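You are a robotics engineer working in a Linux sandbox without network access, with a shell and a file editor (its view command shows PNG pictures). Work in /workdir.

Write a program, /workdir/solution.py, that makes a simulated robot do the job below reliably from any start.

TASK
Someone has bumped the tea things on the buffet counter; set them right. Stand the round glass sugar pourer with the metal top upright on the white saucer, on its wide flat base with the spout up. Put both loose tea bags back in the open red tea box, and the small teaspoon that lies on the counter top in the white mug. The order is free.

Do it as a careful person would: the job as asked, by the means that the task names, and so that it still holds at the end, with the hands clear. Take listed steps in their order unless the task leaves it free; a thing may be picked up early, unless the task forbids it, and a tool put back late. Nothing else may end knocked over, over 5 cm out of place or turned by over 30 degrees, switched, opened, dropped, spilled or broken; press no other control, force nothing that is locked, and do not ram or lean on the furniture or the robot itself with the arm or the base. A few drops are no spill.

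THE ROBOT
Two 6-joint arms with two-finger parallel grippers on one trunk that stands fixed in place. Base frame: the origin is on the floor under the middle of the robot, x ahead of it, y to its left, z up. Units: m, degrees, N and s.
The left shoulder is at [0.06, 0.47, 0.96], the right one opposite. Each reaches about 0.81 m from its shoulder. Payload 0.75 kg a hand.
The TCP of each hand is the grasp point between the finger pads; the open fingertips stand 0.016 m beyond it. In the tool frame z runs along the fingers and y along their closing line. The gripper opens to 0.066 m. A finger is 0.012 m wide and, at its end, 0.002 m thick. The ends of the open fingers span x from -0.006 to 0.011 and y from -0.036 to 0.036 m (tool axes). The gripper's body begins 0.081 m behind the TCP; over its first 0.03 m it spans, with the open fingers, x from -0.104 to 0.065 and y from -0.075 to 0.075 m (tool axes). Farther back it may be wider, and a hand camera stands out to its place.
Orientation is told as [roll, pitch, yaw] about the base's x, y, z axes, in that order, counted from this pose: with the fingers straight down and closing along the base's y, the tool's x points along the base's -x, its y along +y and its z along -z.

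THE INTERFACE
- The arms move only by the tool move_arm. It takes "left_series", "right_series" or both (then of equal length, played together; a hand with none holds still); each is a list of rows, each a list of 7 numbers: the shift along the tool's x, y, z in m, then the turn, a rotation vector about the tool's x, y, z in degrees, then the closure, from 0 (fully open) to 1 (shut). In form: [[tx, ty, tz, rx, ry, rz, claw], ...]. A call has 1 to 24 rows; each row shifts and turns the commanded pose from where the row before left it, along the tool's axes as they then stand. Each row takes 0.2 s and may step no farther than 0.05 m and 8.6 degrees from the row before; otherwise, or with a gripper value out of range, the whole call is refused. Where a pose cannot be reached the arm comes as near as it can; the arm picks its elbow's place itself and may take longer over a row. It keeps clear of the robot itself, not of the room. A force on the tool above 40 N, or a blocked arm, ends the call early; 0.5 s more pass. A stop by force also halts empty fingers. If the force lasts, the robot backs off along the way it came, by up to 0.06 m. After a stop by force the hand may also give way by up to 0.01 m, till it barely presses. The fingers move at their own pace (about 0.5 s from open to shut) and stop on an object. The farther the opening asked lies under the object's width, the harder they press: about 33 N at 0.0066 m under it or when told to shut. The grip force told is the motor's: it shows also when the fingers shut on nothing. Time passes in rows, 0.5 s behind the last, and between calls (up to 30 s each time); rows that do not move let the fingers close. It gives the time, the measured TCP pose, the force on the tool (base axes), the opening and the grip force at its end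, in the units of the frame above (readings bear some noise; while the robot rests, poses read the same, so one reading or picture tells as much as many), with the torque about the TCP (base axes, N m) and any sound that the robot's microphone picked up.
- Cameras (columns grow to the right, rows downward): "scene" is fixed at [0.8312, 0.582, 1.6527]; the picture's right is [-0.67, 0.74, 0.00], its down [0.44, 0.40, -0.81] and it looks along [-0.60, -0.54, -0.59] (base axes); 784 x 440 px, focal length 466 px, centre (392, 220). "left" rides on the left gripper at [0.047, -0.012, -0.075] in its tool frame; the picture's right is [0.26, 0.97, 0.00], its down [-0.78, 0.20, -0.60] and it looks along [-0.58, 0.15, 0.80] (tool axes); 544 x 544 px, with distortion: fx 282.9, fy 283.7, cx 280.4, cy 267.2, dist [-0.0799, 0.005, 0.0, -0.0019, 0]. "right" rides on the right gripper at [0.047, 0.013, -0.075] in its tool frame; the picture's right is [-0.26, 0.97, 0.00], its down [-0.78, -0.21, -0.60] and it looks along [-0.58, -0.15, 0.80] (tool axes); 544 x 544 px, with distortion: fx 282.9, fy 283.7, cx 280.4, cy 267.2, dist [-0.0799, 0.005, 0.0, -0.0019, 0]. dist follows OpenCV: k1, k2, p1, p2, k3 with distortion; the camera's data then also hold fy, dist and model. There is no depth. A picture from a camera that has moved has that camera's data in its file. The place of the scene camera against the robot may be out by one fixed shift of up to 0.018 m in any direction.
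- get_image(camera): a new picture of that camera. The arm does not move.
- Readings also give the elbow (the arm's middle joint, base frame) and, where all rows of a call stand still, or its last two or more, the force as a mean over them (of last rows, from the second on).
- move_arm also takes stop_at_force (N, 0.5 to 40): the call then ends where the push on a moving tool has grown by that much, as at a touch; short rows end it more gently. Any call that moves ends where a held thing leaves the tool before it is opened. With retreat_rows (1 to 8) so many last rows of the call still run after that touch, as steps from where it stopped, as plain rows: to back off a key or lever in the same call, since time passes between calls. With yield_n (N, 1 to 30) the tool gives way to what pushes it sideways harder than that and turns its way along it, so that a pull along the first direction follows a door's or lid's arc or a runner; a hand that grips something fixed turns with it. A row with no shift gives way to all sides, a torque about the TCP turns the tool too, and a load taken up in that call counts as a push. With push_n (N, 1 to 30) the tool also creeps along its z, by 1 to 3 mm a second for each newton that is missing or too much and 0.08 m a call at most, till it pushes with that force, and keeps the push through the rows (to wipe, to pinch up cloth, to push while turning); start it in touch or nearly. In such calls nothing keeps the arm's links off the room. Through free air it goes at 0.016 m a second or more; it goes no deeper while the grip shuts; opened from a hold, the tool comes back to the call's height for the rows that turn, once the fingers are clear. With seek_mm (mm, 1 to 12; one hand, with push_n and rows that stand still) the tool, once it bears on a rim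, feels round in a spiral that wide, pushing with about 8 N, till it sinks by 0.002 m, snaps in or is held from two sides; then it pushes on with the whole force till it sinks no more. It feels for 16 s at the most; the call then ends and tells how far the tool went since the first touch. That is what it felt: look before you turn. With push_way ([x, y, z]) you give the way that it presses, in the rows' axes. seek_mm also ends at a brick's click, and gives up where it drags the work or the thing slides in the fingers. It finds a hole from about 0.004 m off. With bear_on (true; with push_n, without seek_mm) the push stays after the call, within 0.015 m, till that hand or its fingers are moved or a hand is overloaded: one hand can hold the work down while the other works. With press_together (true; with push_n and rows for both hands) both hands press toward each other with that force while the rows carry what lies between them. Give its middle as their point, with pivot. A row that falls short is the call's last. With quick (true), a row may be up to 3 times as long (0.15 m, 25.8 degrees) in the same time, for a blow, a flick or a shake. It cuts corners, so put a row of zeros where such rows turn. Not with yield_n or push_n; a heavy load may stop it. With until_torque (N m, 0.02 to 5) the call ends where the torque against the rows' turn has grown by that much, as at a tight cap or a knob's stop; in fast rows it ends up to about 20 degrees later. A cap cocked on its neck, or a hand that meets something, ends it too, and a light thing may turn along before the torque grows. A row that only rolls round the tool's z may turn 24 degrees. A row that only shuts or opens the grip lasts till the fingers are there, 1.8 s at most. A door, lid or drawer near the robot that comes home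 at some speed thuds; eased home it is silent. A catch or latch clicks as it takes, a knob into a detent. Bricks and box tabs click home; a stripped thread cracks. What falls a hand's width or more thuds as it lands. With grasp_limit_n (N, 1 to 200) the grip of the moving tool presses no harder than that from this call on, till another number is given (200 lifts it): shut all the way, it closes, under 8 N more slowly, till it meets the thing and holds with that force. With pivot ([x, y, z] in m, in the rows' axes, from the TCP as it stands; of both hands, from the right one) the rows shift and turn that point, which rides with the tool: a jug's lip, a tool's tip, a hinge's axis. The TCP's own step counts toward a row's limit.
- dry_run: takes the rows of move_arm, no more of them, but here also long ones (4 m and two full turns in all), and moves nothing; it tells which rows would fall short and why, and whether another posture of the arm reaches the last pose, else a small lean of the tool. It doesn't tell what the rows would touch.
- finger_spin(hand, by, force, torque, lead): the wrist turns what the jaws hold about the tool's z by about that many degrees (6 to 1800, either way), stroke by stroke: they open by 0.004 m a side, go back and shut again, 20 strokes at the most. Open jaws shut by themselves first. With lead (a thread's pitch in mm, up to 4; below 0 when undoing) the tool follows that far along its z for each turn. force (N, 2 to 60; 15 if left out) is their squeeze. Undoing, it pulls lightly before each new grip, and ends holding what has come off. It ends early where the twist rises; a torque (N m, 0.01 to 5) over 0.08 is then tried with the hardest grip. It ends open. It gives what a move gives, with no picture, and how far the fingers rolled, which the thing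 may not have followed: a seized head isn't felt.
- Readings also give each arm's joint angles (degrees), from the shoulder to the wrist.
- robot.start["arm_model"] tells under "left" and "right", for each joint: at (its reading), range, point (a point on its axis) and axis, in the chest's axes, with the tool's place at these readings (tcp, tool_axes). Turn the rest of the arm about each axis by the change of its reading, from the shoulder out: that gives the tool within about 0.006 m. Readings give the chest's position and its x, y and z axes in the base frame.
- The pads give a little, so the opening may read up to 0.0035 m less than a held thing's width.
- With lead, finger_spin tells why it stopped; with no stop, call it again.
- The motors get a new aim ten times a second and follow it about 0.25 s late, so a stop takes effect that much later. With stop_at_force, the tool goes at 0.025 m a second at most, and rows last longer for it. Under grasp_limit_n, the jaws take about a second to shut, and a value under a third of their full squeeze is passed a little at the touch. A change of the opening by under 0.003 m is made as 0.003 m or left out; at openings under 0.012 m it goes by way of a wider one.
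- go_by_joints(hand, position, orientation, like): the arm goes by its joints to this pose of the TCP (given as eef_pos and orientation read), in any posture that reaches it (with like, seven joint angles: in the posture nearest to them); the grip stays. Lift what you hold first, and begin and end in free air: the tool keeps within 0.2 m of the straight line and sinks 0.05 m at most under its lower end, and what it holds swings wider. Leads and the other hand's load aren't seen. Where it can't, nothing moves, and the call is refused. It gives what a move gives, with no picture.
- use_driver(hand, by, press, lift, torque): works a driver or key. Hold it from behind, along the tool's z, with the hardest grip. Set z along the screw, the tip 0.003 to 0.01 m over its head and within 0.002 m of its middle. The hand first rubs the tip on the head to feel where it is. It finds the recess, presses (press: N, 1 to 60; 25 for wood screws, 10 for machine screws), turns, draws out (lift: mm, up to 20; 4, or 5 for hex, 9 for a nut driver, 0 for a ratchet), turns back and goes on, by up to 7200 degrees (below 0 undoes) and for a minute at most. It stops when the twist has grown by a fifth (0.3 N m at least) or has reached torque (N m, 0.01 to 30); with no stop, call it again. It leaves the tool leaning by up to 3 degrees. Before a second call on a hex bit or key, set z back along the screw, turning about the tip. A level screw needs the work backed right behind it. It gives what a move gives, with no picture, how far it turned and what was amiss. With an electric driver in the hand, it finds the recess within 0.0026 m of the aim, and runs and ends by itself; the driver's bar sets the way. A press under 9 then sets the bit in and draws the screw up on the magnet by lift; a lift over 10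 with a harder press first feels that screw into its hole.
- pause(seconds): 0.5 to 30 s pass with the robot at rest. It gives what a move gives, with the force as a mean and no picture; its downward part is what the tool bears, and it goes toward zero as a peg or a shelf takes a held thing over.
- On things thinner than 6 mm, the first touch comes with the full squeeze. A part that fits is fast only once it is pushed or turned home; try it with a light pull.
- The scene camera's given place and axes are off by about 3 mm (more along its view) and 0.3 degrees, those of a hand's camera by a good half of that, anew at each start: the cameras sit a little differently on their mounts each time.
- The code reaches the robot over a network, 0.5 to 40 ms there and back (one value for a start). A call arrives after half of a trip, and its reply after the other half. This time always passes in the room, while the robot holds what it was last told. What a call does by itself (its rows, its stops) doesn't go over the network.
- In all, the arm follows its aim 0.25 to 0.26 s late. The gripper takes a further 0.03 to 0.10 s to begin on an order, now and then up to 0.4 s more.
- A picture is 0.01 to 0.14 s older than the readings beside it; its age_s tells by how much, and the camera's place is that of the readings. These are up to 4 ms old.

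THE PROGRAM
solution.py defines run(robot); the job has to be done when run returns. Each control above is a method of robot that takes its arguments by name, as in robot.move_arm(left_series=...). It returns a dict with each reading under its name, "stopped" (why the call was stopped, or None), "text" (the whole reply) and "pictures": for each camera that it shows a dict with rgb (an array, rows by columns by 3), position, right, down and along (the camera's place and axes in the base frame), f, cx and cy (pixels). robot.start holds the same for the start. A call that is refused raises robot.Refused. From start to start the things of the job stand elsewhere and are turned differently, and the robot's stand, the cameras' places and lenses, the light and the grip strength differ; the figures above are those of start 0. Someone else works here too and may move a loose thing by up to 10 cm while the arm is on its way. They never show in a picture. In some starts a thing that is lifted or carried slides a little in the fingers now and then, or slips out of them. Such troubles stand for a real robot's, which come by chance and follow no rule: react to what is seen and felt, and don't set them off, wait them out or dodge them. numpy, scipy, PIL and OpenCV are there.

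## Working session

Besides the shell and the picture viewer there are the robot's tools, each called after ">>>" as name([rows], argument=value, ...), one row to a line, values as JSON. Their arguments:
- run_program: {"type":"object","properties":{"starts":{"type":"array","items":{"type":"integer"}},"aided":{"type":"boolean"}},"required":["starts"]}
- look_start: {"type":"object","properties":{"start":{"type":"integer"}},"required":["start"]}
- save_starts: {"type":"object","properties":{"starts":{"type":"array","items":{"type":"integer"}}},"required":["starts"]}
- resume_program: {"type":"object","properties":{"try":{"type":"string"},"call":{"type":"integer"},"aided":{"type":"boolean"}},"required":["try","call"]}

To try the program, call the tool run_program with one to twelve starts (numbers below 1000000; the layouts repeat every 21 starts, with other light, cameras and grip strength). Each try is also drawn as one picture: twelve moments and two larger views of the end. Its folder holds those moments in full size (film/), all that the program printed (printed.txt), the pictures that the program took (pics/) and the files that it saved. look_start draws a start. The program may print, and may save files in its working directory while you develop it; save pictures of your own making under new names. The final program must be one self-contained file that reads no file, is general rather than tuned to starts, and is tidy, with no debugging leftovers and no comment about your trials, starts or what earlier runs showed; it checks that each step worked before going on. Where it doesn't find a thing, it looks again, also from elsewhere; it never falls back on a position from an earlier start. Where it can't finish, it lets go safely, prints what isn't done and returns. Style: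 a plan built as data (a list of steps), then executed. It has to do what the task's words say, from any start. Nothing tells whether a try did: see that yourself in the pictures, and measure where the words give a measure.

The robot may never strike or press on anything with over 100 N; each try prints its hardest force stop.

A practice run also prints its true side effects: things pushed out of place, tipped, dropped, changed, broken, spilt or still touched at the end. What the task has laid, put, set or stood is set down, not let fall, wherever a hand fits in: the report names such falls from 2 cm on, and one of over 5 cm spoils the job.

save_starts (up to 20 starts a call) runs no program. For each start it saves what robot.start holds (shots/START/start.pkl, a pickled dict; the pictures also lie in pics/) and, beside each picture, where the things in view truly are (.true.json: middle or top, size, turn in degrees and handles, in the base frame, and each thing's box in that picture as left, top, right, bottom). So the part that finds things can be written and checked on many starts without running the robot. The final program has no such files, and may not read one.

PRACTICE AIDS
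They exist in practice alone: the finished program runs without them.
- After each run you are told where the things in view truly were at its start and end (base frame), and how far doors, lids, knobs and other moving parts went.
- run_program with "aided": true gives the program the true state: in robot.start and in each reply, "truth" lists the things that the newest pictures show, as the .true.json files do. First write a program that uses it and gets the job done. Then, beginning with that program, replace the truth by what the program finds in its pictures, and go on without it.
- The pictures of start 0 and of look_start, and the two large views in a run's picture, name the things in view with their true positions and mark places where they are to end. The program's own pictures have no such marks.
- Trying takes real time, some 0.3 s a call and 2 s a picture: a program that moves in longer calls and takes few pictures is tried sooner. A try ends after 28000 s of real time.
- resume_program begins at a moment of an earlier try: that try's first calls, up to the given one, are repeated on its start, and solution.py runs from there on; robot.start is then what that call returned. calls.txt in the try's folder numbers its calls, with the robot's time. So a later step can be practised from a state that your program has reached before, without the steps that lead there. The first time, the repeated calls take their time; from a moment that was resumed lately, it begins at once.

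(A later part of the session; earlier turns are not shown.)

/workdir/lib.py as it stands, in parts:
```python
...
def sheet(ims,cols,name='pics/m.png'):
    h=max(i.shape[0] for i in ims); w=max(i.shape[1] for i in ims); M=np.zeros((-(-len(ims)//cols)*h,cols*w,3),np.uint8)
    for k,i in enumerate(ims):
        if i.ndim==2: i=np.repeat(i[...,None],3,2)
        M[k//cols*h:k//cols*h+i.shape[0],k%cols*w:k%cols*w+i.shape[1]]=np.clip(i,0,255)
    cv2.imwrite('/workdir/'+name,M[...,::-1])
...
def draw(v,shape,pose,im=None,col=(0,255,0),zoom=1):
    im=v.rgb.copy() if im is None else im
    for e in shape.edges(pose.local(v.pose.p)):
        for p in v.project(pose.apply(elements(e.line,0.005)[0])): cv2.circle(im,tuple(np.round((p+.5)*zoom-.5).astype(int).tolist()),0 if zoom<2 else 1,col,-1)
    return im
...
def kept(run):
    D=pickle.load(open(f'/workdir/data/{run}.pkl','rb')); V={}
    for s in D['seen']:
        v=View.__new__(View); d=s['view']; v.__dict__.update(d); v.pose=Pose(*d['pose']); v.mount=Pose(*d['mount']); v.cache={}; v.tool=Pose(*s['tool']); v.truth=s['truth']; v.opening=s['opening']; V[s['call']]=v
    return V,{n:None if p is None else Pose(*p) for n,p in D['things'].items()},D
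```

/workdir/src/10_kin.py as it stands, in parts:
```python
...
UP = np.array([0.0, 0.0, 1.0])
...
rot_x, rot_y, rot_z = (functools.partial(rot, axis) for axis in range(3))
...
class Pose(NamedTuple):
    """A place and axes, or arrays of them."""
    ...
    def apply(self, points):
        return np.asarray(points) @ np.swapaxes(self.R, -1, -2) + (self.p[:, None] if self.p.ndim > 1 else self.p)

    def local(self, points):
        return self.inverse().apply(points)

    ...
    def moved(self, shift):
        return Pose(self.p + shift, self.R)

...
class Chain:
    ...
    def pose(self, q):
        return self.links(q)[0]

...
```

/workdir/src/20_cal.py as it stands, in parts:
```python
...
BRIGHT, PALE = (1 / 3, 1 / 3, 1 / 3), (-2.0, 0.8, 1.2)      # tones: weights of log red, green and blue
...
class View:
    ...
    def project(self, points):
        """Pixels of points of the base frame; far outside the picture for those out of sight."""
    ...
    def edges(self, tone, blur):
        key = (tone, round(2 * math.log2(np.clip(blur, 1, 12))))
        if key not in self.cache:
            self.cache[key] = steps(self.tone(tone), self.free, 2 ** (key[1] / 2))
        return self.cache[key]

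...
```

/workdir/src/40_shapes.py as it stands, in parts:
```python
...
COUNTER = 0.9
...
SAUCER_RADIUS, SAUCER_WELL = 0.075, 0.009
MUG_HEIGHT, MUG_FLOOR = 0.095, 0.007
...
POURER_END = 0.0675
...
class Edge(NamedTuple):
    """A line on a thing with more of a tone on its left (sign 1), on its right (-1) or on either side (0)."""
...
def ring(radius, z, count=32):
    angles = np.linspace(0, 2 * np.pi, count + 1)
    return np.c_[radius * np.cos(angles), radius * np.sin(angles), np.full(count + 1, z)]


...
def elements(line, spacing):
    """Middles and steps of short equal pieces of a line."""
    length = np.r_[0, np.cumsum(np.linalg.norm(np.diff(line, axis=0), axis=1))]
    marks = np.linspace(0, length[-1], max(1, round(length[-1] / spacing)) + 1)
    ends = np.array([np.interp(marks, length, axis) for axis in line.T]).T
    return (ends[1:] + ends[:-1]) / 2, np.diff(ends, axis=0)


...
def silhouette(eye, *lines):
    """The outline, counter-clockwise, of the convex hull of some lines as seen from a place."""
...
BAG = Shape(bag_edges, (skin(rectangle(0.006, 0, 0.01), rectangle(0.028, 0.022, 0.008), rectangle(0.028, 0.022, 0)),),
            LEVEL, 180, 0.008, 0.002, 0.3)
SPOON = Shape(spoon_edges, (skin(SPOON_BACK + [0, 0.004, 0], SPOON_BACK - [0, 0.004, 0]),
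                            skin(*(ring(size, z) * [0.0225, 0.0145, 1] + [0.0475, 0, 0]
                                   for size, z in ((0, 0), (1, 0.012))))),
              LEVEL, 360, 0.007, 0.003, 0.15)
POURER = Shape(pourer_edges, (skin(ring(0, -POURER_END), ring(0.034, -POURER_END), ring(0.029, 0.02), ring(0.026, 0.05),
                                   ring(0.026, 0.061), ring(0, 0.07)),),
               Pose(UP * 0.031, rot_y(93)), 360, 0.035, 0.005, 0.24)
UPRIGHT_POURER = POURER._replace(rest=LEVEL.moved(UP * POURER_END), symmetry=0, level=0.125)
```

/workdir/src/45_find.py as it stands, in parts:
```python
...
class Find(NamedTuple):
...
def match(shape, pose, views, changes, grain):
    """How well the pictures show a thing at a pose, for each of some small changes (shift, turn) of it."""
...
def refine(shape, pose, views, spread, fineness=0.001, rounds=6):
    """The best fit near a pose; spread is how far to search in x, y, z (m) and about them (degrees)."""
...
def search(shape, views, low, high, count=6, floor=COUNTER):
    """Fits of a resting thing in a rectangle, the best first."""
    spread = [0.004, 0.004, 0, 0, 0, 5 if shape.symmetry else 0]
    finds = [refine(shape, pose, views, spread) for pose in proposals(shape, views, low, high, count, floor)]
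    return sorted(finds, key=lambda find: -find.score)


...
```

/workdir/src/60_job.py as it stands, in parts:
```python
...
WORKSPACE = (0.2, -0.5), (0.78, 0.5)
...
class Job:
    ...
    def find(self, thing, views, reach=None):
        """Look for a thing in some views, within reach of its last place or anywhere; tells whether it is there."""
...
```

```bash
cd /workdir && cat /tmp/k1 /tmp/k2 | tail -n 5; cat > w2.py <<'E'
from lib import *
def spoon_in(mug, views):
    """The best fit of a spoon that stands in the mug and leans on its rim."""
    poses = []
    for yaw, slope, roll in itertools.product(range(0, 360, 8), (60, 66, 72), (0, 180)):
        axes = rot_z(yaw) @ rot_y(slope) @ rot_x(roll)
        rim = mug.p + rot_z(yaw) @ [-0.033, 0, MUG_HEIGHT]
        along = (MUG_HEIGHT - MUG_FLOOR) / math.sin(math.radians(slope)) - 0.07
        poses.append(Pose(rim + axes @ [along, 0, -0.005], axes))
    poses.sort(key=lambda pose: -match(SPOON, pose, views, np.zeros((1, 6)), 0.002)[0])
    return max((refine(SPOON, pose, views, [0.002, 0.002, 0.002, 2, 2, 2]) for pose in poses[:3]), key=lambda find: find.score)
ims=[]
for run,c in (('23',125),('24',115),('29',118),('30',223)):
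    V,T,D=kept('020_start'+run); t0=time.time()
    f=spoon_in(T['mug'],[V[c]]); print(run,'pos',round(f.score,2),(f.pose.p-T['mug'].p).round(3),'%.1fs'%(time.time()-t0)); ims.append(draw(V[c],SPOON,f.pose))
    calls=sorted(V); 
    def sees(v): return v.sees(v.project(T['mug'].apply(ring(.036,.09)))).mean()>.9
    print('  neg',[(k,round(spoon_in(T['mug'],[V[k]]).score,2)) for k in calls if k<c-12 and sees(V[k])])
    print('  neg survey',round(spoon_in(T['mug'],[V[k] for k in calls[:14]]).score,2),'pos survey',round(spoon_in(T['mug'],[V[k] for k in calls[-14:]]).score,2))
    print('  pos single',[(k,round(spoon_in(T['mug'],[V[k]]).score,2)) for k in calls[-14:] if sees(V[k])])
sheet([i[:400] for i in ims],2)
E
python3 w2.py
```

```text
the sugar pourer is not to be seen
the fingers missed the second tea bag
the teaspoon needs another grip
the right arm stopped: stopped in row 17 (right hand): the force on the tool passed its limit at 40 N (the readings are from after the stop); the commanded pose is now the measured one
the sugar pourer is not to be seen
23 pos 0.3 [0.013 0.01  0.068] 0.3s
  neg [(21, np.float64(0.16)), (31, np.float64(0.05)), (33, np.float64(0.14))]
  neg survey 0.06 pos survey 0.1
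  pos single [(174, np.float64(0.05)), (181, np.float64(0.14)), (191, np.float64(0.07)), (193, np.float64(0.17))]
24 pos 0.31 [0.01  0.015 0.073] 0.3s
  neg [(8, np.float64(0.06)), (14, np.float64(0.1)), (23, np.float64(0.22)), (29, np.float64(0.15)), (31, np.float64(0.12)), (59, np.float64(0.02))]
  neg survey 0.05 pos survey 0.09
  pos single [(242, np.float64(0.04)), (248, np.float64(0.09)), (257, np.float64(0.14)), (263, np.float64(0.1)), (265, np.float64(0.13))]
29 pos 0.34 [0.002 0.016 0.069] 0.3s
  neg [(8, np.float64(0.04)), (21, np.float64(0.18)), (29, np.float64(0.08)), (33, np.float64(0.13))]
  neg survey 0.08 pos survey 0.1
  pos single [(162, np.float64(0.04)), (175, np.float64(0.26)), (183, np.float64(0.07)), (187, np.float64(0.17))]
30 pos 0.42 [ 0.003 -0.009  0.07 ] 0.3s
  neg [(21, np.float64(0.17)), (29, np.float64(0.13)), (31, np.float64(0.12)), (33, np.float64(0.13)), (87, np.float64(0.05)), (100, np.float64(0.11)), (108, np.float64(0.14)), (110, np.float64(0.14)), (174, np.float64(0.06)), (180, np.float64(0.1)), (187, np.float64(0.13)), (195, np.float64(0.13)), (197, np.float64(0.13)), (199, np.float64(0.14))]
  neg survey 0.07 pos survey 0.12
  pos single [(297, np.float64(0.09)), (303, np.float64(0.11)), (310, np.float64(0.23)), (318, np.float64(0.14)), (320, np.float64(0.18)), (322, np.float64(0.24))]
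```

View /workdir/pics/m.png

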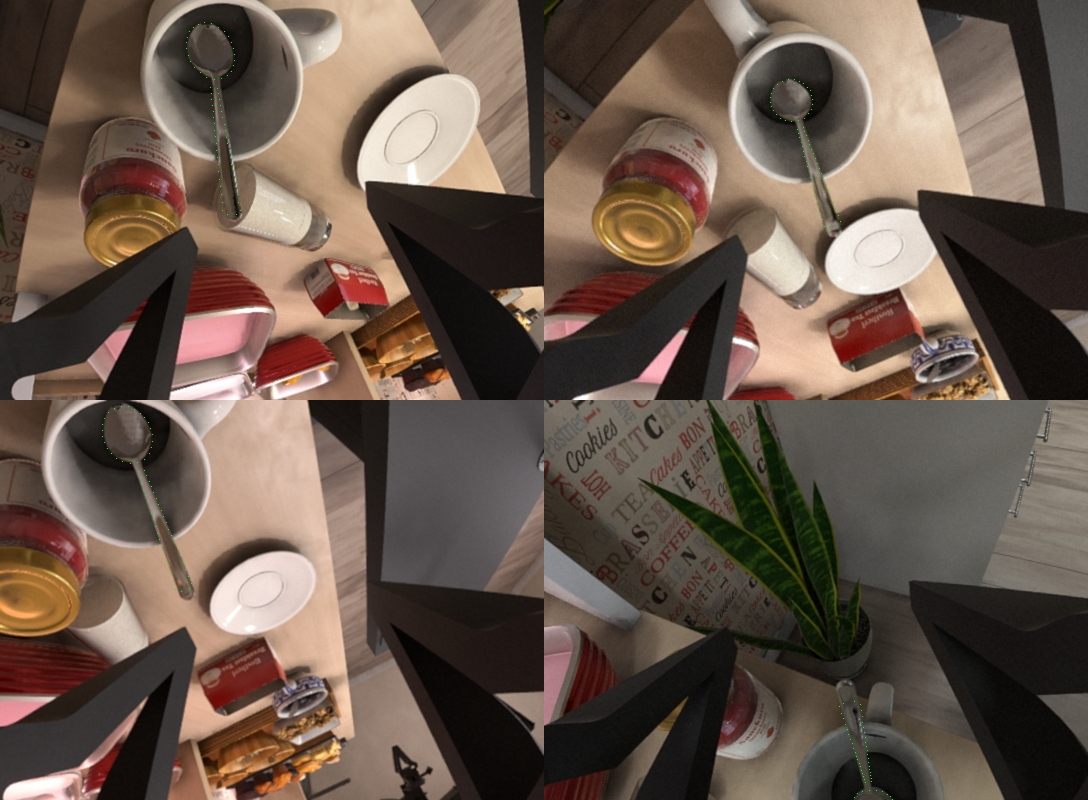

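```bash
cd /workdir && cat > w2.py <<'E'
from lib import *
bowl = ring(1, 0.008, 16) * [0.024, 0.016, 1] + [0.0475, 0, 0]
handle = np.array([[0.024, 0.002, 0.013], [-0.07, 0.005, 0.001], [-0.07, -0.005, 0.001], [0.024, -0.002, 0.013]])
bowl2 = ring(1, 0.011, 16) * [0.0225, 0.0145, 1] + [0.0475, 0, 0]
VAR={'a':lambda e:[Edge(bowl2,BRIGHT,1),Edge(handle,BRIGHT,-1),Edge(handle,BRIGHT,0)],
     'b':lambda e:[Edge(bowl2,BRIGHT,0),Edge(handle,BRIGHT,-1),Edge(handle,BRIGHT,0)],
     'c':lambda e:[Edge(handle,BRIGHT,-1),Edge(handle,BRIGHT,0)]}
def spoon_in(mug, views,SP):
    poses = []
    for yaw, slope, roll in itertools.product(range(0, 360, 6), (60, 66, 72), (0, 180)):
        axes = rot_z(yaw) @ rot_y(slope) @ rot_x(roll)
        rim = mug.p + rot_z(yaw) @ [-0.033, 0, MUG_HEIGHT]
        along = (MUG_HEIGHT - MUG_FLOOR) / math.sin(math.radians(slope)) - 0.07
        poses.append(Pose(rim + axes @ [along, 0, -0.005], axes))
    poses.sort(key=lambda pose: -match(SP, pose, views, np.zeros((1, 6)), 0.002)[0])
    return max((refine(SP, pose, views, [0.002, 0.002, 0.002, 2, 2, 2]) for pose in poses[:4]), key=lambda find: find.score)
for run,c,p in (('23',125,159),('24',115,None),('29',118,153),('30',223,None)):
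    V,T,D=kept('020_start'+run); calls=sorted(V)
    def sees(v): return v.sees(v.project(T['mug'].apply(ring(.036,.09)))).mean()>.9
    for k,e in VAR.items():
        SP=SPOON._replace(edges=e); r=lambda vs:int(100*spoon_in(T['mug'],vs,SP).score)
        print(run,k,'pos',r([V[c]]),'neg',[r([V[k]]) for k in calls[:14] if sees(V[k])],'survey',r([V[k] for k in calls[:14]]),r([V[k] for k in calls[-14:]]))
    s=T['saucer'].p
    for tag,vs in [('first',[V[k] for k in calls[:14]]),('last',[V[k] for k in calls[-14:]])]+([('after',[V[p]])] if p else []):
        f=search(UPRIGHT_POURER,vs,s[:2]-.05,s[:2]+.05,3,COUNTER+SAUCER_WELL); g=search(UPRIGHT_POURER,vs,*WORKSPACE,4); h=search(POURER,vs,*WORKSPACE,4)
        o=lambda f:' '.join('%.2f(%d,%d)'%(x.score,*((x.pose.p-s)[:2]*1000)) for x in f[:3])
        print('  ',tag,'on saucer',o(f),'| upright',o(g),'| lying',o(h))
        if tag!='after': print('      bag',o(search(BAG,vs,*WORKSPACE,5)),'| on s',o(search(BAG,vs,s[:2]-.05,s[:2]+.05,3,COUNTER+SAUCER_WELL)),'| spoon',o(search(SPOON,vs,*WORKSPACE,10)),'| on s',o(search(SPOON,vs,s[:2]-.05,s[:2]+.05,3,COUNTER+.015)))
    del V
E
python3 w2.py
```

```text
23 a pos 59 neg [25, 10, 27] survey 11 15
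23 b pos 61 neg [29, 10, 28] survey 13 19
23 c pos 71 neg [29, 17, 31] survey 12 26
   first on saucer 0.09(2,45) 0.06(-31,35) 0.04(18,37) | upright 0.22(97,-224) 0.11(144,-107) 0.09(173,-278) | lying 0.41(155,-72) 0.31(159,-112) 0.17(11,514)
      bag 0.51(73,143) 0.51(-77,316) 0.23(67,136) | on s 0.11(-50,8) 0.11(-50,-4) 0.11(-44,24) | spoon 0.31(38,-122) 0.16(-26,-126) 0.14(-9,-125) | on s 0.08(-53,-52) 0.07(-50,-56) 0.03(-45,42)
   last on saucer 0.12(-42,16) 0.07(45,-14) 0.05(4,45) | upright 0.18(97,-224) 0.09(181,-280) 0.08(77,531) | lying 0.18(11,516) 0.12(54,519) 0.09(-47,-1)
      bag 0.14(106,536) 0.13(158,560) 0.13(164,498) | on s 0.13(-50,5) 0.12(-50,-8) 0.10(-36,33) | spoon 0.14(304,-122) 0.13(304,-123) 0.12(83,258) | on s 0.04(-46,-26) 0.02(36,12) 0.02(49,2)
   after on saucer 0.10(44,-32) 0.08(-38,-56) 0.06(-49,-1) | upright 0.10(-42,-56) 0.10(45,-28) 0.04(-48,29) | lying 0.18(47,2) 0.18(45,-2) 0.14(70,-14)
24 a pos 32 neg [6, 18, 55, 30, 19] survey 12 18
24 b pos 46 neg [12, 19, 27, 25, 20] survey 15 18
24 c pos 40 neg [6, 24, 59, 33, 32] survey 15 22
   first on saucer 0.12(-29,-35) 0.11(-43,16) 0.05(1,21) | upright 0.07(122,-215) 0.07(-33,418) 0.06(51,406) | lying 0.40(86,-95) 0.33(76,-136) 0.10(25,-37)
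      bag 0.50(-34,123) 0.49(-75,217) 0.23(-38,130) | on s 0.09(-29,41) 0.09(-20,46) 0.09(-7,50) | spoon 0.25(-35,-146) 0.16(201,-182) 0.15(199,-177) | on s 0.07(59,37) 0.03(31,38) 0.03(4,54)
   last on saucer 0.11(-22,-38) 0.10(-26,37) 0.04(0,23) | upright 0.12(74,410) 0.07(129,-267) 0.06(-1,-301) | lying 0.13(150,-82) 0.12(111,-63) 0.09(34,27)
      bag 0.13(64,344) 0.12(150,477) 0.12(124,482) | on s 0.10(-35,36) 0.09(-22,45) 0.09(3,50) | spoon 0.16(144,463) 0.15(163,462) 0.14(201,-182) | on s 0.05(-20,67) 0.03(33,39) 0.03(6,51)
29 a pos 52 neg [5, 51, 16, 25] survey 23 23
29 b pos 44 neg [7, 28, 15, 25] survey 18 16
29 c pos 69 neg [4, 62, 23, 31] survey 24 23
   first on saucer 0.09(-40,20) 0.08(23,38) 0.08(37,24) | upright 0.16(108,532) 0.12(139,-114) 0.01(153,-270) | lying 0.44(162,-87) 0.31(148,-124) 0.15(183,-131)
      bag 0.51(-74,183) 0.50(-70,362) 0.23(-67,355) | on s 0.10(50,-15) 0.10(50,12) 0.09(35,-39) | spoon 0.28(-85,-196) 0.19(77,494) 0.17(104,493) | on s 0.02(18,-61) 0.02(4,-51) 0.01(56,45)
   last on saucer 0.10(-41,20) 0.09(-6,-46) 0.06(43,16) | upright 0.15(109,531) 0.02(-62,-177) 0.01(153,-271) | lying 0.15(100,517) 0.09(-8,-46) 0.08(-39,-30)
      bag 0.17(158,600) 0.15(79,604) 0.13(61,142) | on s 0.12(-50,0) 0.12(-46,-20) 0.11(-40,-30) | spoon 0.17(77,494) 0.17(110,491) 0.15(72,495) | on s 0.06(35,17) 0.02(4,51) 0.02(-6,53)
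   after on saucer 0.11(50,-39) 0.10(-52,9) -0.00(2,29) | upright 0.15(-41,-35) 0.11(52,-30) 0.01(-117,-23) | lying 0.17(72,37) 0.17(52,-3) 0.14(-6,118)
30 a pos 31 neg [27, 19, 20, 18] survey 22 24
30 b pos 50 neg [33, 23, 25, 27] survey 10 17
30 c pos 46 neg [37, 27, 29, 63] survey 23 17
   first on saucer 0.08(-46,-3) 0.08(-31,35) 0.07(7,-45) | upright 0.12(122,-126) 0.10(6,-237) 0.02(-187,401) | lying 0.41(137,-92) 0.31(138,-132) 0.15(181,-88)
      bag 0.51(-28,141) 0.50(-63,315) 0.23(-40,135) | on s 0.10(-42,30) 0.10(-32,40) 0.09(1,-51) | spoon 0.19(-25,-89) 0.15(251,-148) 0.14(-108,-136) | on s 0.03(-30,-14) 0.03(13,-25) 0.03(27,-41)
   last on saucer 0.11(-44,13) 0.09(-26,38) 0.03(0,-1) | upright 0.05(-52,436) 0.05(178,-304) 0.03(-184,399) | lying 0.11(65,409) 0.08(41,-21) 0.08(31,-29)
      bag 0.14(30,536) 0.14(90,535) 0.13(80,532) | on s 0.10(-31,40) 0.10(-39,32) 0.10(-22,46) | spoon 0.15(252,-149) 0.13(252,-150) 0.12(238,-120) | on s 0.06(49,-57) 0.03(45,56) 0.03(-45,58)
```

```bash
cd /workdir && for d in runs/020_* runs/019_*; do sed -n '/^put the/,$p' $d/notes.txt 2>/dev/null | grep -E "find|hover" | sed 's/(array.*//' | awk '{printf "%s;", $0}' | sed 's/  */ /g; s/find //g; s/tea //g' | cut -c1-1100; echo; done; cat > w3.py <<'E'
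from lib import *
def standing(shape, views, low, high, count, floor=COUNTER):
    shifts = np.pad(np.mgrid[-0.024:0.025:0.008, -0.024:0.025:0.008].reshape(2, -1).T, ((0, 0), (0, 4)))
    finds = []
    for place in itertools.product(*(np.arange(a + 0.024, b + 0.024, 0.056) for a, b in zip(low, high)), [floor]):
        scores = match(shape, shape.rest.moved(place), views, shifts, shape.grain)
        finds.append(Find(scores.max(), shape.rest.moved(place + shifts[scores.argmax(), :3])))
    return sorted([refine(shape,find.pose,views,[.004,.004,0,0,0,0]) for find in sorted(finds, key=lambda find: -find.score)[:count]],key=lambda f:-f.score)
for run,c,p in (('23',125,159),('24',115,None),('29',118,153),('30',223,None)):
    V,T,D=kept('020_start'+run); calls=sorted(V); s=T['saucer'].p
    print(run,[((np.array(t['centre'])-s).round(3),t.get('tilt')) for k in calls[-14:] for t in V[k].truth or [] if t['name']=='sugar pourer'][:1])
    for tag,vs in [('first',[V[k] for k in calls[:14]]),('last',[V[k] for k in calls[-14:]])]+([('after',[V[p]])] if p else []):
        t0=time.time();f=standing(UPRIGHT_POURER,vs,s[:2]-.05,s[:2]+.05,3,COUNTER+SAUCER_WELL); g=standing(UPRIGHT_POURER,vs,*WORKSPACE,4)
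        o=lambda f:' '.join('%.2f(%d,%d)'%(x.score,*((x.pose.p-s)[:2]*1000)) for x in f[:3])
        print('  ',tag,'on saucer',o(f),'| upright',o(g),'%.0fs'%(time.time()-t0))
E
python3 w3.py
```

```text
 first bag [0.56 0.31 0.72] ; hover 0.5142 [0.0008 0.1334]; box [0.37 0.49] ; second bag [0.56 0.73] ; hover 0.5311 [0.0002 0.3806]; box [0.38 0.5 ] ; teaspoon [0.29 0.27 0.26 0.24 0.17 0.38] ; hover 0.3649 [0.0027 1.4051]; saucer [0.62 0.8 ] ; mug [0.52 0.67] ; box [0.42 0.54] ; sugar pourer [0.37 0.31 0.48] ; teaspoon [0.25 0.32] ; teaspoon [0.28 0.23 0.21 0.16 0.36] ; hover 0.4072 [0.0004 1.3374]; saucer [0.64 0.84] ; mug [0.53 0.69] ; box [0.4 0.52] ; sugar pourer [0.43 0.35 0.56] ; teaspoon [0.25 0.33] ; teaspoon [0.27 0.26 0.24 0.21 0.18 0.35] ; hover 0.4194 [0.0015 2.7089]; saucer [0.62 0.8 ] ; mug [0.51 0.67] ; box [0.41 0.54] ; sugar pourer [0.37 0.31 0.48] ; teaspoon [0.25 0.33] ; teaspoon [0.27 0.25 0.24 0.24 0.16 0.16 0.35] ; hover 0.3232 [0.0017 2.1226];


 first bag [0.54 0.3 0.71] ; hover 0.5429 [0.0003 0.1796]; box [0.42 0.56] ; second bag [0.56 0.56 0.73] ; hover 0.5351 [0.0002 0.1172]; box [0.36 0.47] ; teaspoon [0.5 0.3 0.3 0.23 0.2 0.66] ; hover 0.3494 [0.0013 0.0847]; mug [0.49 0.64] ; sugar pourer [0.5 0.25 0.65] ; hover 0.4074 [0.0003 1.0648]; saucer [0.59] ;

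 first bag [0.52 0.3 0.68] ; hover 0.5449 [0.0001 0.3695]; box [0.33 0.43] ; second bag [0.54 0.71] ; hover 0.5456 [0.0002 0.1696]; box [0.34 0.44] ; teaspoon [0.33 0.21 0.21 0.19 0.19 0.18 0.16 0.15 0.43] ; hover 0.2693 [0.0029 1.1218]; mug [0.49 0.63] ; sugar pourer [0.41 0.53] ; hover 0.3843 [0.0023 0.1623]; saucer [0.63 0.82] ; mug [0.46 0.59] ; box [0.37 0.49] ; sugar pourer [] None None; saucer [0.65 0.85] ; mug [0.49 0.64] ; box [0.39 0.51] ; sugar pourer [] None None; saucer [0.63 0.82] ; mug [0.45 0.59] ; box [0.37 0.49] ; sugar pourer [] None None;

 first bag [0.52 0.67] ; hover 0.5221 [0.0001 0.3938]; box [0.32 0.22 0.42] ; second bag [0.54 0.54 0.71] ; hover 0.5078 [0.0005 0.0075]; box [0.45 0.58] ; teaspoon [0.26 0.17 0.16 0.35] ; hover 0.3501 [0.0014 1.8478]; mug [0.49 0.64] ; sugar pourer [0.54 0.71] ; hover 0.4691 [0.0007 0.8384]; saucer [0.68] ;

 first bag [0.53 0.69] ; hover 0.533 [0.0001 0.0339]; box [0.39 0.49] ; second bag [0.55 0.72] ; hover 0.5448 [0.0008 1.1229]; saucer [0.63 0.81] ; mug [0.47 0.61] ; box [0.4 0.52] ; sugar pourer [0.39 0.29 0.51] ; second bag [0.46 0.59] ; teaspoon [0.19 0.24] ; second bag [0.56 0.73] ; hover 0.5455 [0.0006 0.8457]; box [0.42 0.54] ; teaspoon [0.25 0.2 0.17 0.32] ; hover 0.1847 [0.0008 2.5961]; saucer [0.63 0.82] ; mug [0.5 0.65] ; box [0.41 0.53] ; sugar pourer [0.41 0.3 0.53] ; teaspoon [0.27] ; teaspoon [0.29 0.2 0.17 0.35] ; hover 0.3423 [0.0038 3.2126]; mug [0.38] ; sugar pourer [0.51 0.39 0.66] ; hover 0.4625 [0.0006 0.8643]; saucer [0.61 0.79] ; mug [0.48 0.63] ; box [0.39 0.5 ] ; sugar pourer [] None None;

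 first bag [0.6379 0.5548 0.2592 0.259 ] ; first bag [0.6297 0.5471 0.2611 0.2547] ; box [0.4751 0.4133 0.2802 0.274 ] ; second bag [0.6387 0.5553 0.2713 0.2626] ; second bag [0.6275 0.5457 0.2639 0.2611] ; box [0.3902 0.3574 0.1569 0.1242] ; teaspoon [0.4806 0.4701 0.4092 0.396 ] ;

 first bag [0.6337 0.5505 0.2468 0.2432] ; first bag [0.6209 0.54 0.5397 0.2589] ; box [0.4784 0.416 0.2594 0.1849] ; second bag [0.6326 0.5499 0.2776 0.2749] ; second bag [0.6141 0.5342 0.2589 0.2409] ; box [0.4883 0.4246 0.2508 0.1981] ; teaspoon [0.4768 0.4108 0.3152 0.2786] ; teaspoon [0.4185 0.3473 0.2059 0.0174] ; mug [0.5371 0.4673 0.0805 0.0461] ; sugar pourer [0.5028 0.4382 0.2975 0.2776] ; sugar pourer [0.3483 0.3407 0.1609 0.1307] ;

23 [(array([-0.009,  0.002,  0.074]), 0)]
   first on saucer 0.10(-41,21) 0.09(-16,-43) 0.08(45,-17) | upright 0.22(97,-224) 0.22(96,-223) 0.12(162,-105) 5s
   last on saucer 0.12(-42,16) 0.08(45,13) 0.07(-30,-54) | upright 0.18(97,-224) 0.14(69,547) 0.13(-104,556) 5s
   after on saucer 0.15(47,0) 0.13(52,51) 0.10(-42,-13) | upright 0.17(139,239) 0.17(139,239) 0.16(46,-3) 0s
24 [(array([ 0.115, -0.06 ,  0.067]), 0)]
   first on saucer 0.11(-35,-29) 0.11(-26,37) 0.10(36,29) | upright 0.14(-33,128) 0.13(80,-115) 0.13(80,-115) 5s
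   last on saucer 0.13(-29,-34) 0.11(-30,33) 0.08(41,-24) | upright 0.25(116,-66) 0.25(116,-66) 0.13(324,-319) 4s
29 [(array([0.004, 0.002, 0.074]), 0)]
   first on saucer 0.10(47,-2) 0.10(47,-3) 0.09(-20,-42) | upright 0.14(145,-116) 0.13(145,-116) 0.12(34,-240) 4s
   last on saucer 0.10(-41,20) 0.09(-40,-21) 0.09(32,29) | upright 0.15(35,-238) 0.10(-41,20) 0.09(-42,-15) 4s
   after on saucer 0.17(61,-3) 0.13(-41,-29) 0.13(51,39) | upright 0.20(66,13) 0.15(61,3) 0.15(61,3) 0s
30 [(array([ 0.049, -0.134,  0.067]), 0)]
   first on saucer 0.08(-31,35) 0.07(-18,-42) 0.07(41,-25) | upright 0.20(139,480) 0.12(142,-126) 0.12(143,-126) 4s
   last on saucer 0.12(-44,16) 0.08(-18,-43) 0.07(42,-22) | upright 0.22(142,481) 0.22(50,-127) 0.11(2,-243) 4s
```

```bash
cd /workdir && cat > w4.py <<'E'
from lib import *
ims=[]
for run,p,off in (('23',159,(-.004,.003,.009)),('29',153,(.003,.002,.009)),('24',None,(.116,-.066,0)),('30',None,(.05,-.127,0))):
    V,T,D=kept('020_start'+run); calls=sorted(V); P=UPRIGHT_POURER.rest.moved(T['saucer'].p+off)
    vs=([V[p]] if p else [])+sorted([V[k] for k in calls[-14:] if V[k].sees(V[k].project(P.apply(np.r_[ring(.03,-.06),ring(.03,.06)]))).mean()>.9],key=lambda v:np.linalg.norm(v.pose.p-P.p))
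    for v in vs[:5]:
        c=v.project(P.p[None])[0]; r=int(.085*v.focal[0]/v.pose.local(P.p[None])[0,2]); z=300/(2*r)
        im=cv2.warpAffine(v.rgb,np.array([[z,0,150-z*c[0]],[0,z,150-z*c[1]]]),(300,300),flags=cv2.INTER_CUBIC)
        for e in UPRIGHT_POURER.edges(P.local(v.pose.p))[::2]:
            for q in v.project(P.apply(elements(e.line,0.008)[0])): cv2.circle(im,tuple(np.round((q-c)*z+150).astype(int).tolist()),1,(0,255,0),-1)
        ims.append(im)
    ims+=[ims[0]*0]*(-len(ims)%5)
sheet(ims,5)
E
python3 w4.py
```

```text
(no output)
```

View /workdir/pics/m.png

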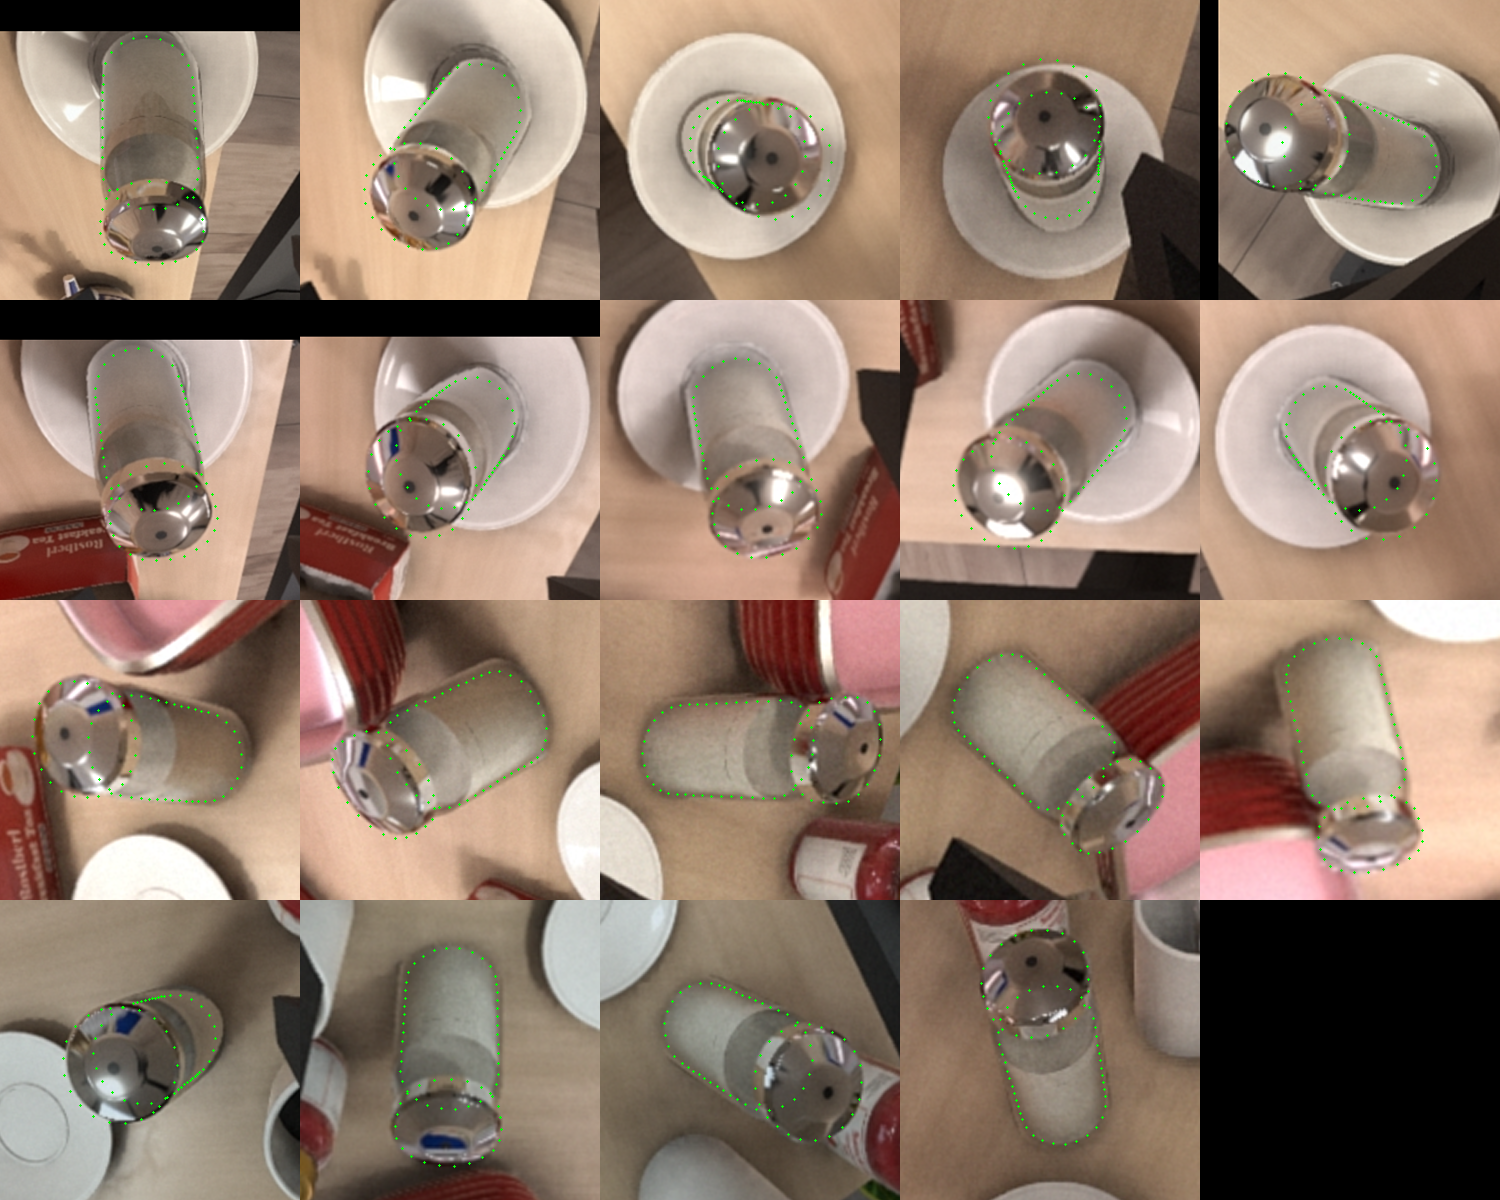

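```bash
cd /workdir && cat > w3.py <<'E'
from lib import *
def standing(shape, views, low, high, count, floor=COUNTER):
    shifts = np.pad(np.mgrid[-0.024:0.025:0.006, -0.024:0.025:0.006].reshape(2, -1).T, ((0, 0), (0, 4)))
    finds = []
    for place in itertools.product(*(np.arange(a + 0.024, b + 0.024, 0.054) for a, b in zip(low, high)), [floor]):
        scores = match(shape, shape.rest.moved(place), views, shifts, shape.grain)
        finds.append(Find(scores.max(), shape.rest.moved(place + shifts[scores.argmax(), :3])))
    return sorted([refine(shape,find.pose,views,[.003,.003,0,0,0,0]) for find in sorted(finds, key=lambda find: -find.score)[:count]],key=lambda f:-f.score)
def comps(eye):
    sugar = silhouette(eye, ring(0.0293, -0.0615), ring(0.0265, 0.021))
    cap = silhouette(eye, ring(0.026, 0.049), ring(0.026, 0.058), ring(0.012, POURER_END))
    hole=np.r_[ring(.0022,POURER_END,8),ring(.0022,POURER_END,8),ring(.0022,POURER_END,8),ring(.0022,POURER_END,8)[:5]]
    top=ring(0.0265,0.021,24); k=np.argmax(top[:-1]@eye); arc=np.roll(top[:-1],5-k,0)[:11]
    return dict(capB0=Edge(cap,BRIGHT,0),capP0=Edge(cap,PALE,0),capBm=Edge(cap,BRIGHT,-1),capPp=Edge(cap,PALE,1),hole=Edge(hole,BRIGHT,-1),sB0=Edge(sugar,BRIGHT,0),sP0=Edge(sugar,PALE,0),sPp=Edge(sugar,PALE,1),arc=Edge(arc,BRIGHT,-1))
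def mk(**w): return UPRIGHT_POURER._replace(edges=lambda eye:[e._replace(weight=w[k]) for k,e in comps(eye).items() if k in w],grain=.003)
VAR=dict(a=mk(capB0=1,capBm=.5,hole=2,sP0=.5,arc=1),b=mk(capB0=1,capP0=.5,hole=2,sB0=.3,sP0=.3))
for run,p,off in (('23',159,(-.004,.003,.007)),('29',153,(.003,.002,.007)),('24',None,(.116,-.066,0)),('30',None,(.05,-.127,0))):
    V,T,D=kept('020_start'+run); calls=sorted(V); s=T['saucer'].p; P=UPRIGHT_POURER.rest.moved(s+off)
    for tag,vs in [('last',[V[k] for k in calls[-14:]])]+([('after',[V[p]])] if p else []):
        f=refine(VAR['a'],P,vs,[.003,.003,0.002,0,0,0],rounds=8); print(run,tag,((f.pose.p-P.p)*1000).round(),{k:int(100*match(mk(**{k:1}),f.pose,vs,np.zeros((1,6)),.0015)[0]) for k in comps(UP)})
    for n,SH in VAR.items():
      for tag,vs in [('first',[V[k] for k in calls[:14]]),('last',[V[k] for k in calls[-14:]])]+([('after',[V[p]])] if p else []):
        f=standing(SH,vs,s[:2]-.05,s[:2]+.05,3,COUNTER+.007); g=standing(SH,vs,*WORKSPACE,4)
        o=lambda f:' '.join('%.2f(%d,%d)'%(x.score,*((x.pose.p-s)[:2]*1000)) for x in f[:3])
        print('  ',n,tag,'on saucer',o(f),'| upright',o(g))
E
python3 w3.py
```

```text
23 last [-3.  4. -0.] {'capB0': 33, 'capP0': 21, 'capBm': 33, 'capPp': -1, 'hole': 0, 'sB0': 16, 'sP0': 13, 'sPp': -9, 'arc': 24}
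23 after [-1. -4.  5.] {'capB0': 50, 'capP0': 24, 'capBm': 45, 'capPp': 1, 'hole': 0, 'sB0': 24, 'sP0': 10, 'sPp': -8, 'arc': 18}
   a first on saucer 0.03(27,36) 0.02(-43,3) 0.02(6,-4) | upright 0.14(163,510) 0.13(176,-204) 0.10(228,499)
   a last on saucer 0.23(-7,7) 0.23(-7,7) 0.07(-3,-10) | upright 0.16(-6,5) 0.16(177,-205) 0.13(80,-206)
   a after on saucer 0.23(-6,4) 0.11(-5,-28) 0.11(-2,-16) | upright 0.19(-4,18) 0.17(-3,-13) 0.14(-57,-75)
   b first on saucer 0.05(-40,21) 0.03(10,22) 0.03(-32,-31) | upright 0.19(186,-210) 0.11(83,-204) 0.10(161,-421)
   b last on saucer 0.21(-6,6) 0.21(-6,6) 0.06(25,-38) | upright 0.18(186,-210) 0.17(-6,5) 0.11(81,-206)
   b after on saucer 0.23(-7,4) 0.23(-7,4) 0.09(43,-10) | upright 0.18(-7,20) 0.15(183,207) 0.13(188,213)
29 last [ 3.  1. -1.] {'capB0': 35, 'capP0': 24, 'capBm': 18, 'capPp': -6, 'hole': 0, 'sB0': 14, 'sP0': 12, 'sPp': -12, 'arc': 20}
29 after [ 2. -2.  3.] {'capB0': 43, 'capP0': 23, 'capBm': 23, 'capPp': 5, 'hole': 0, 'sB0': 20, 'sP0': 14, 'sPp': -19, 'arc': 23}
   a first on saucer 0.04(-49,-45) 0.04(27,51) 0.04(-10,44) | upright 0.12(117,-213) 0.11(14,-237) 0.09(181,-319)
   a last on saucer 0.21(5,3) 0.21(5,2) 0.21(5,2) | upright 0.14(6,1) 0.13(15,-236) 0.11(120,-224)
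   a after on saucer 0.22(4,3) 0.22(4,3) 0.22(4,3) | upright 0.18(2,12) 0.17(24,220) 0.16(87,298)
   b first on saucer 0.04(-35,-32) 0.04(-39,21) 0.03(11,51) | upright 0.16(117,-213) 0.12(196,-320) 0.12(111,-224)
   b last on saucer 0.21(5,2) 0.21(5,2) 0.21(5,2) | upright 0.16(116,-213) 0.16(7,0) 0.13(363,446)
   b after on saucer 0.23(5,3) 0.23(5,3) 0.23(5,2) | upright 0.20(7,12) 0.17(2,12) 0.17(23,221)
24 last [2. 1. 0.] {'capB0': 24, 'capP0': 19, 'capBm': 7, 'capPp': 16, 'hole': 0, 'sB0': 21, 'sP0': 26, 'sPp': 31, 'arc': 6}
   a first on saucer 0.05(-24,-38) 0.04(-43,18) 0.03(41,-24) | upright 0.15(60,-234) 0.14(67,-240) 0.11(-54,-209)
   a last on saucer 0.04(-45,-11) 0.04(-32,30) 0.04(47,4) | upright 0.18(117,-64) 0.16(63,-232) 0.10(-42,-217)
   b first on saucer 0.07(-30,-33) 0.05(-42,18) 0.03(5,48) | upright 0.21(67,-240) 0.21(67,-240) 0.12(-59,-207)
   b last on saucer 0.06(-49,-16) 0.05(-32,30) 0.03(48,3) | upright 0.22(67,-239) 0.22(67,-239) 0.21(117,-65)
30 last [ 2. -0. -1.] {'capB0': 29, 'capP0': 13, 'capBm': 11, 'capPp': 0, 'hole': 0, 'sB0': 16, 'sP0': 21, 'sPp': 24, 'arc': 6}
   a first on saucer 0.04(-42,-14) 0.04(-8,44) 0.03(51,22) | upright 0.15(115,-227) 0.13(134,-237) 0.12(134,485)
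   a last on saucer 0.04(-28,38) 0.02(-28,-25) 0.02(9,-6) | upright 0.19(51,-127) 0.18(117,-227) 0.13(129,-244)
   b first on saucer 0.06(-12,43) 0.04(-42,-13) 0.03(12,-44) | upright 0.22(124,-233) 0.22(124,-233) 0.12(-7,-213)
   b last on saucer 0.06(-44,16) 0.04(-27,-36) 0.04(42,-34) | upright 0.21(49,-126) 0.20(124,-233) 0.20(124,-233)
```

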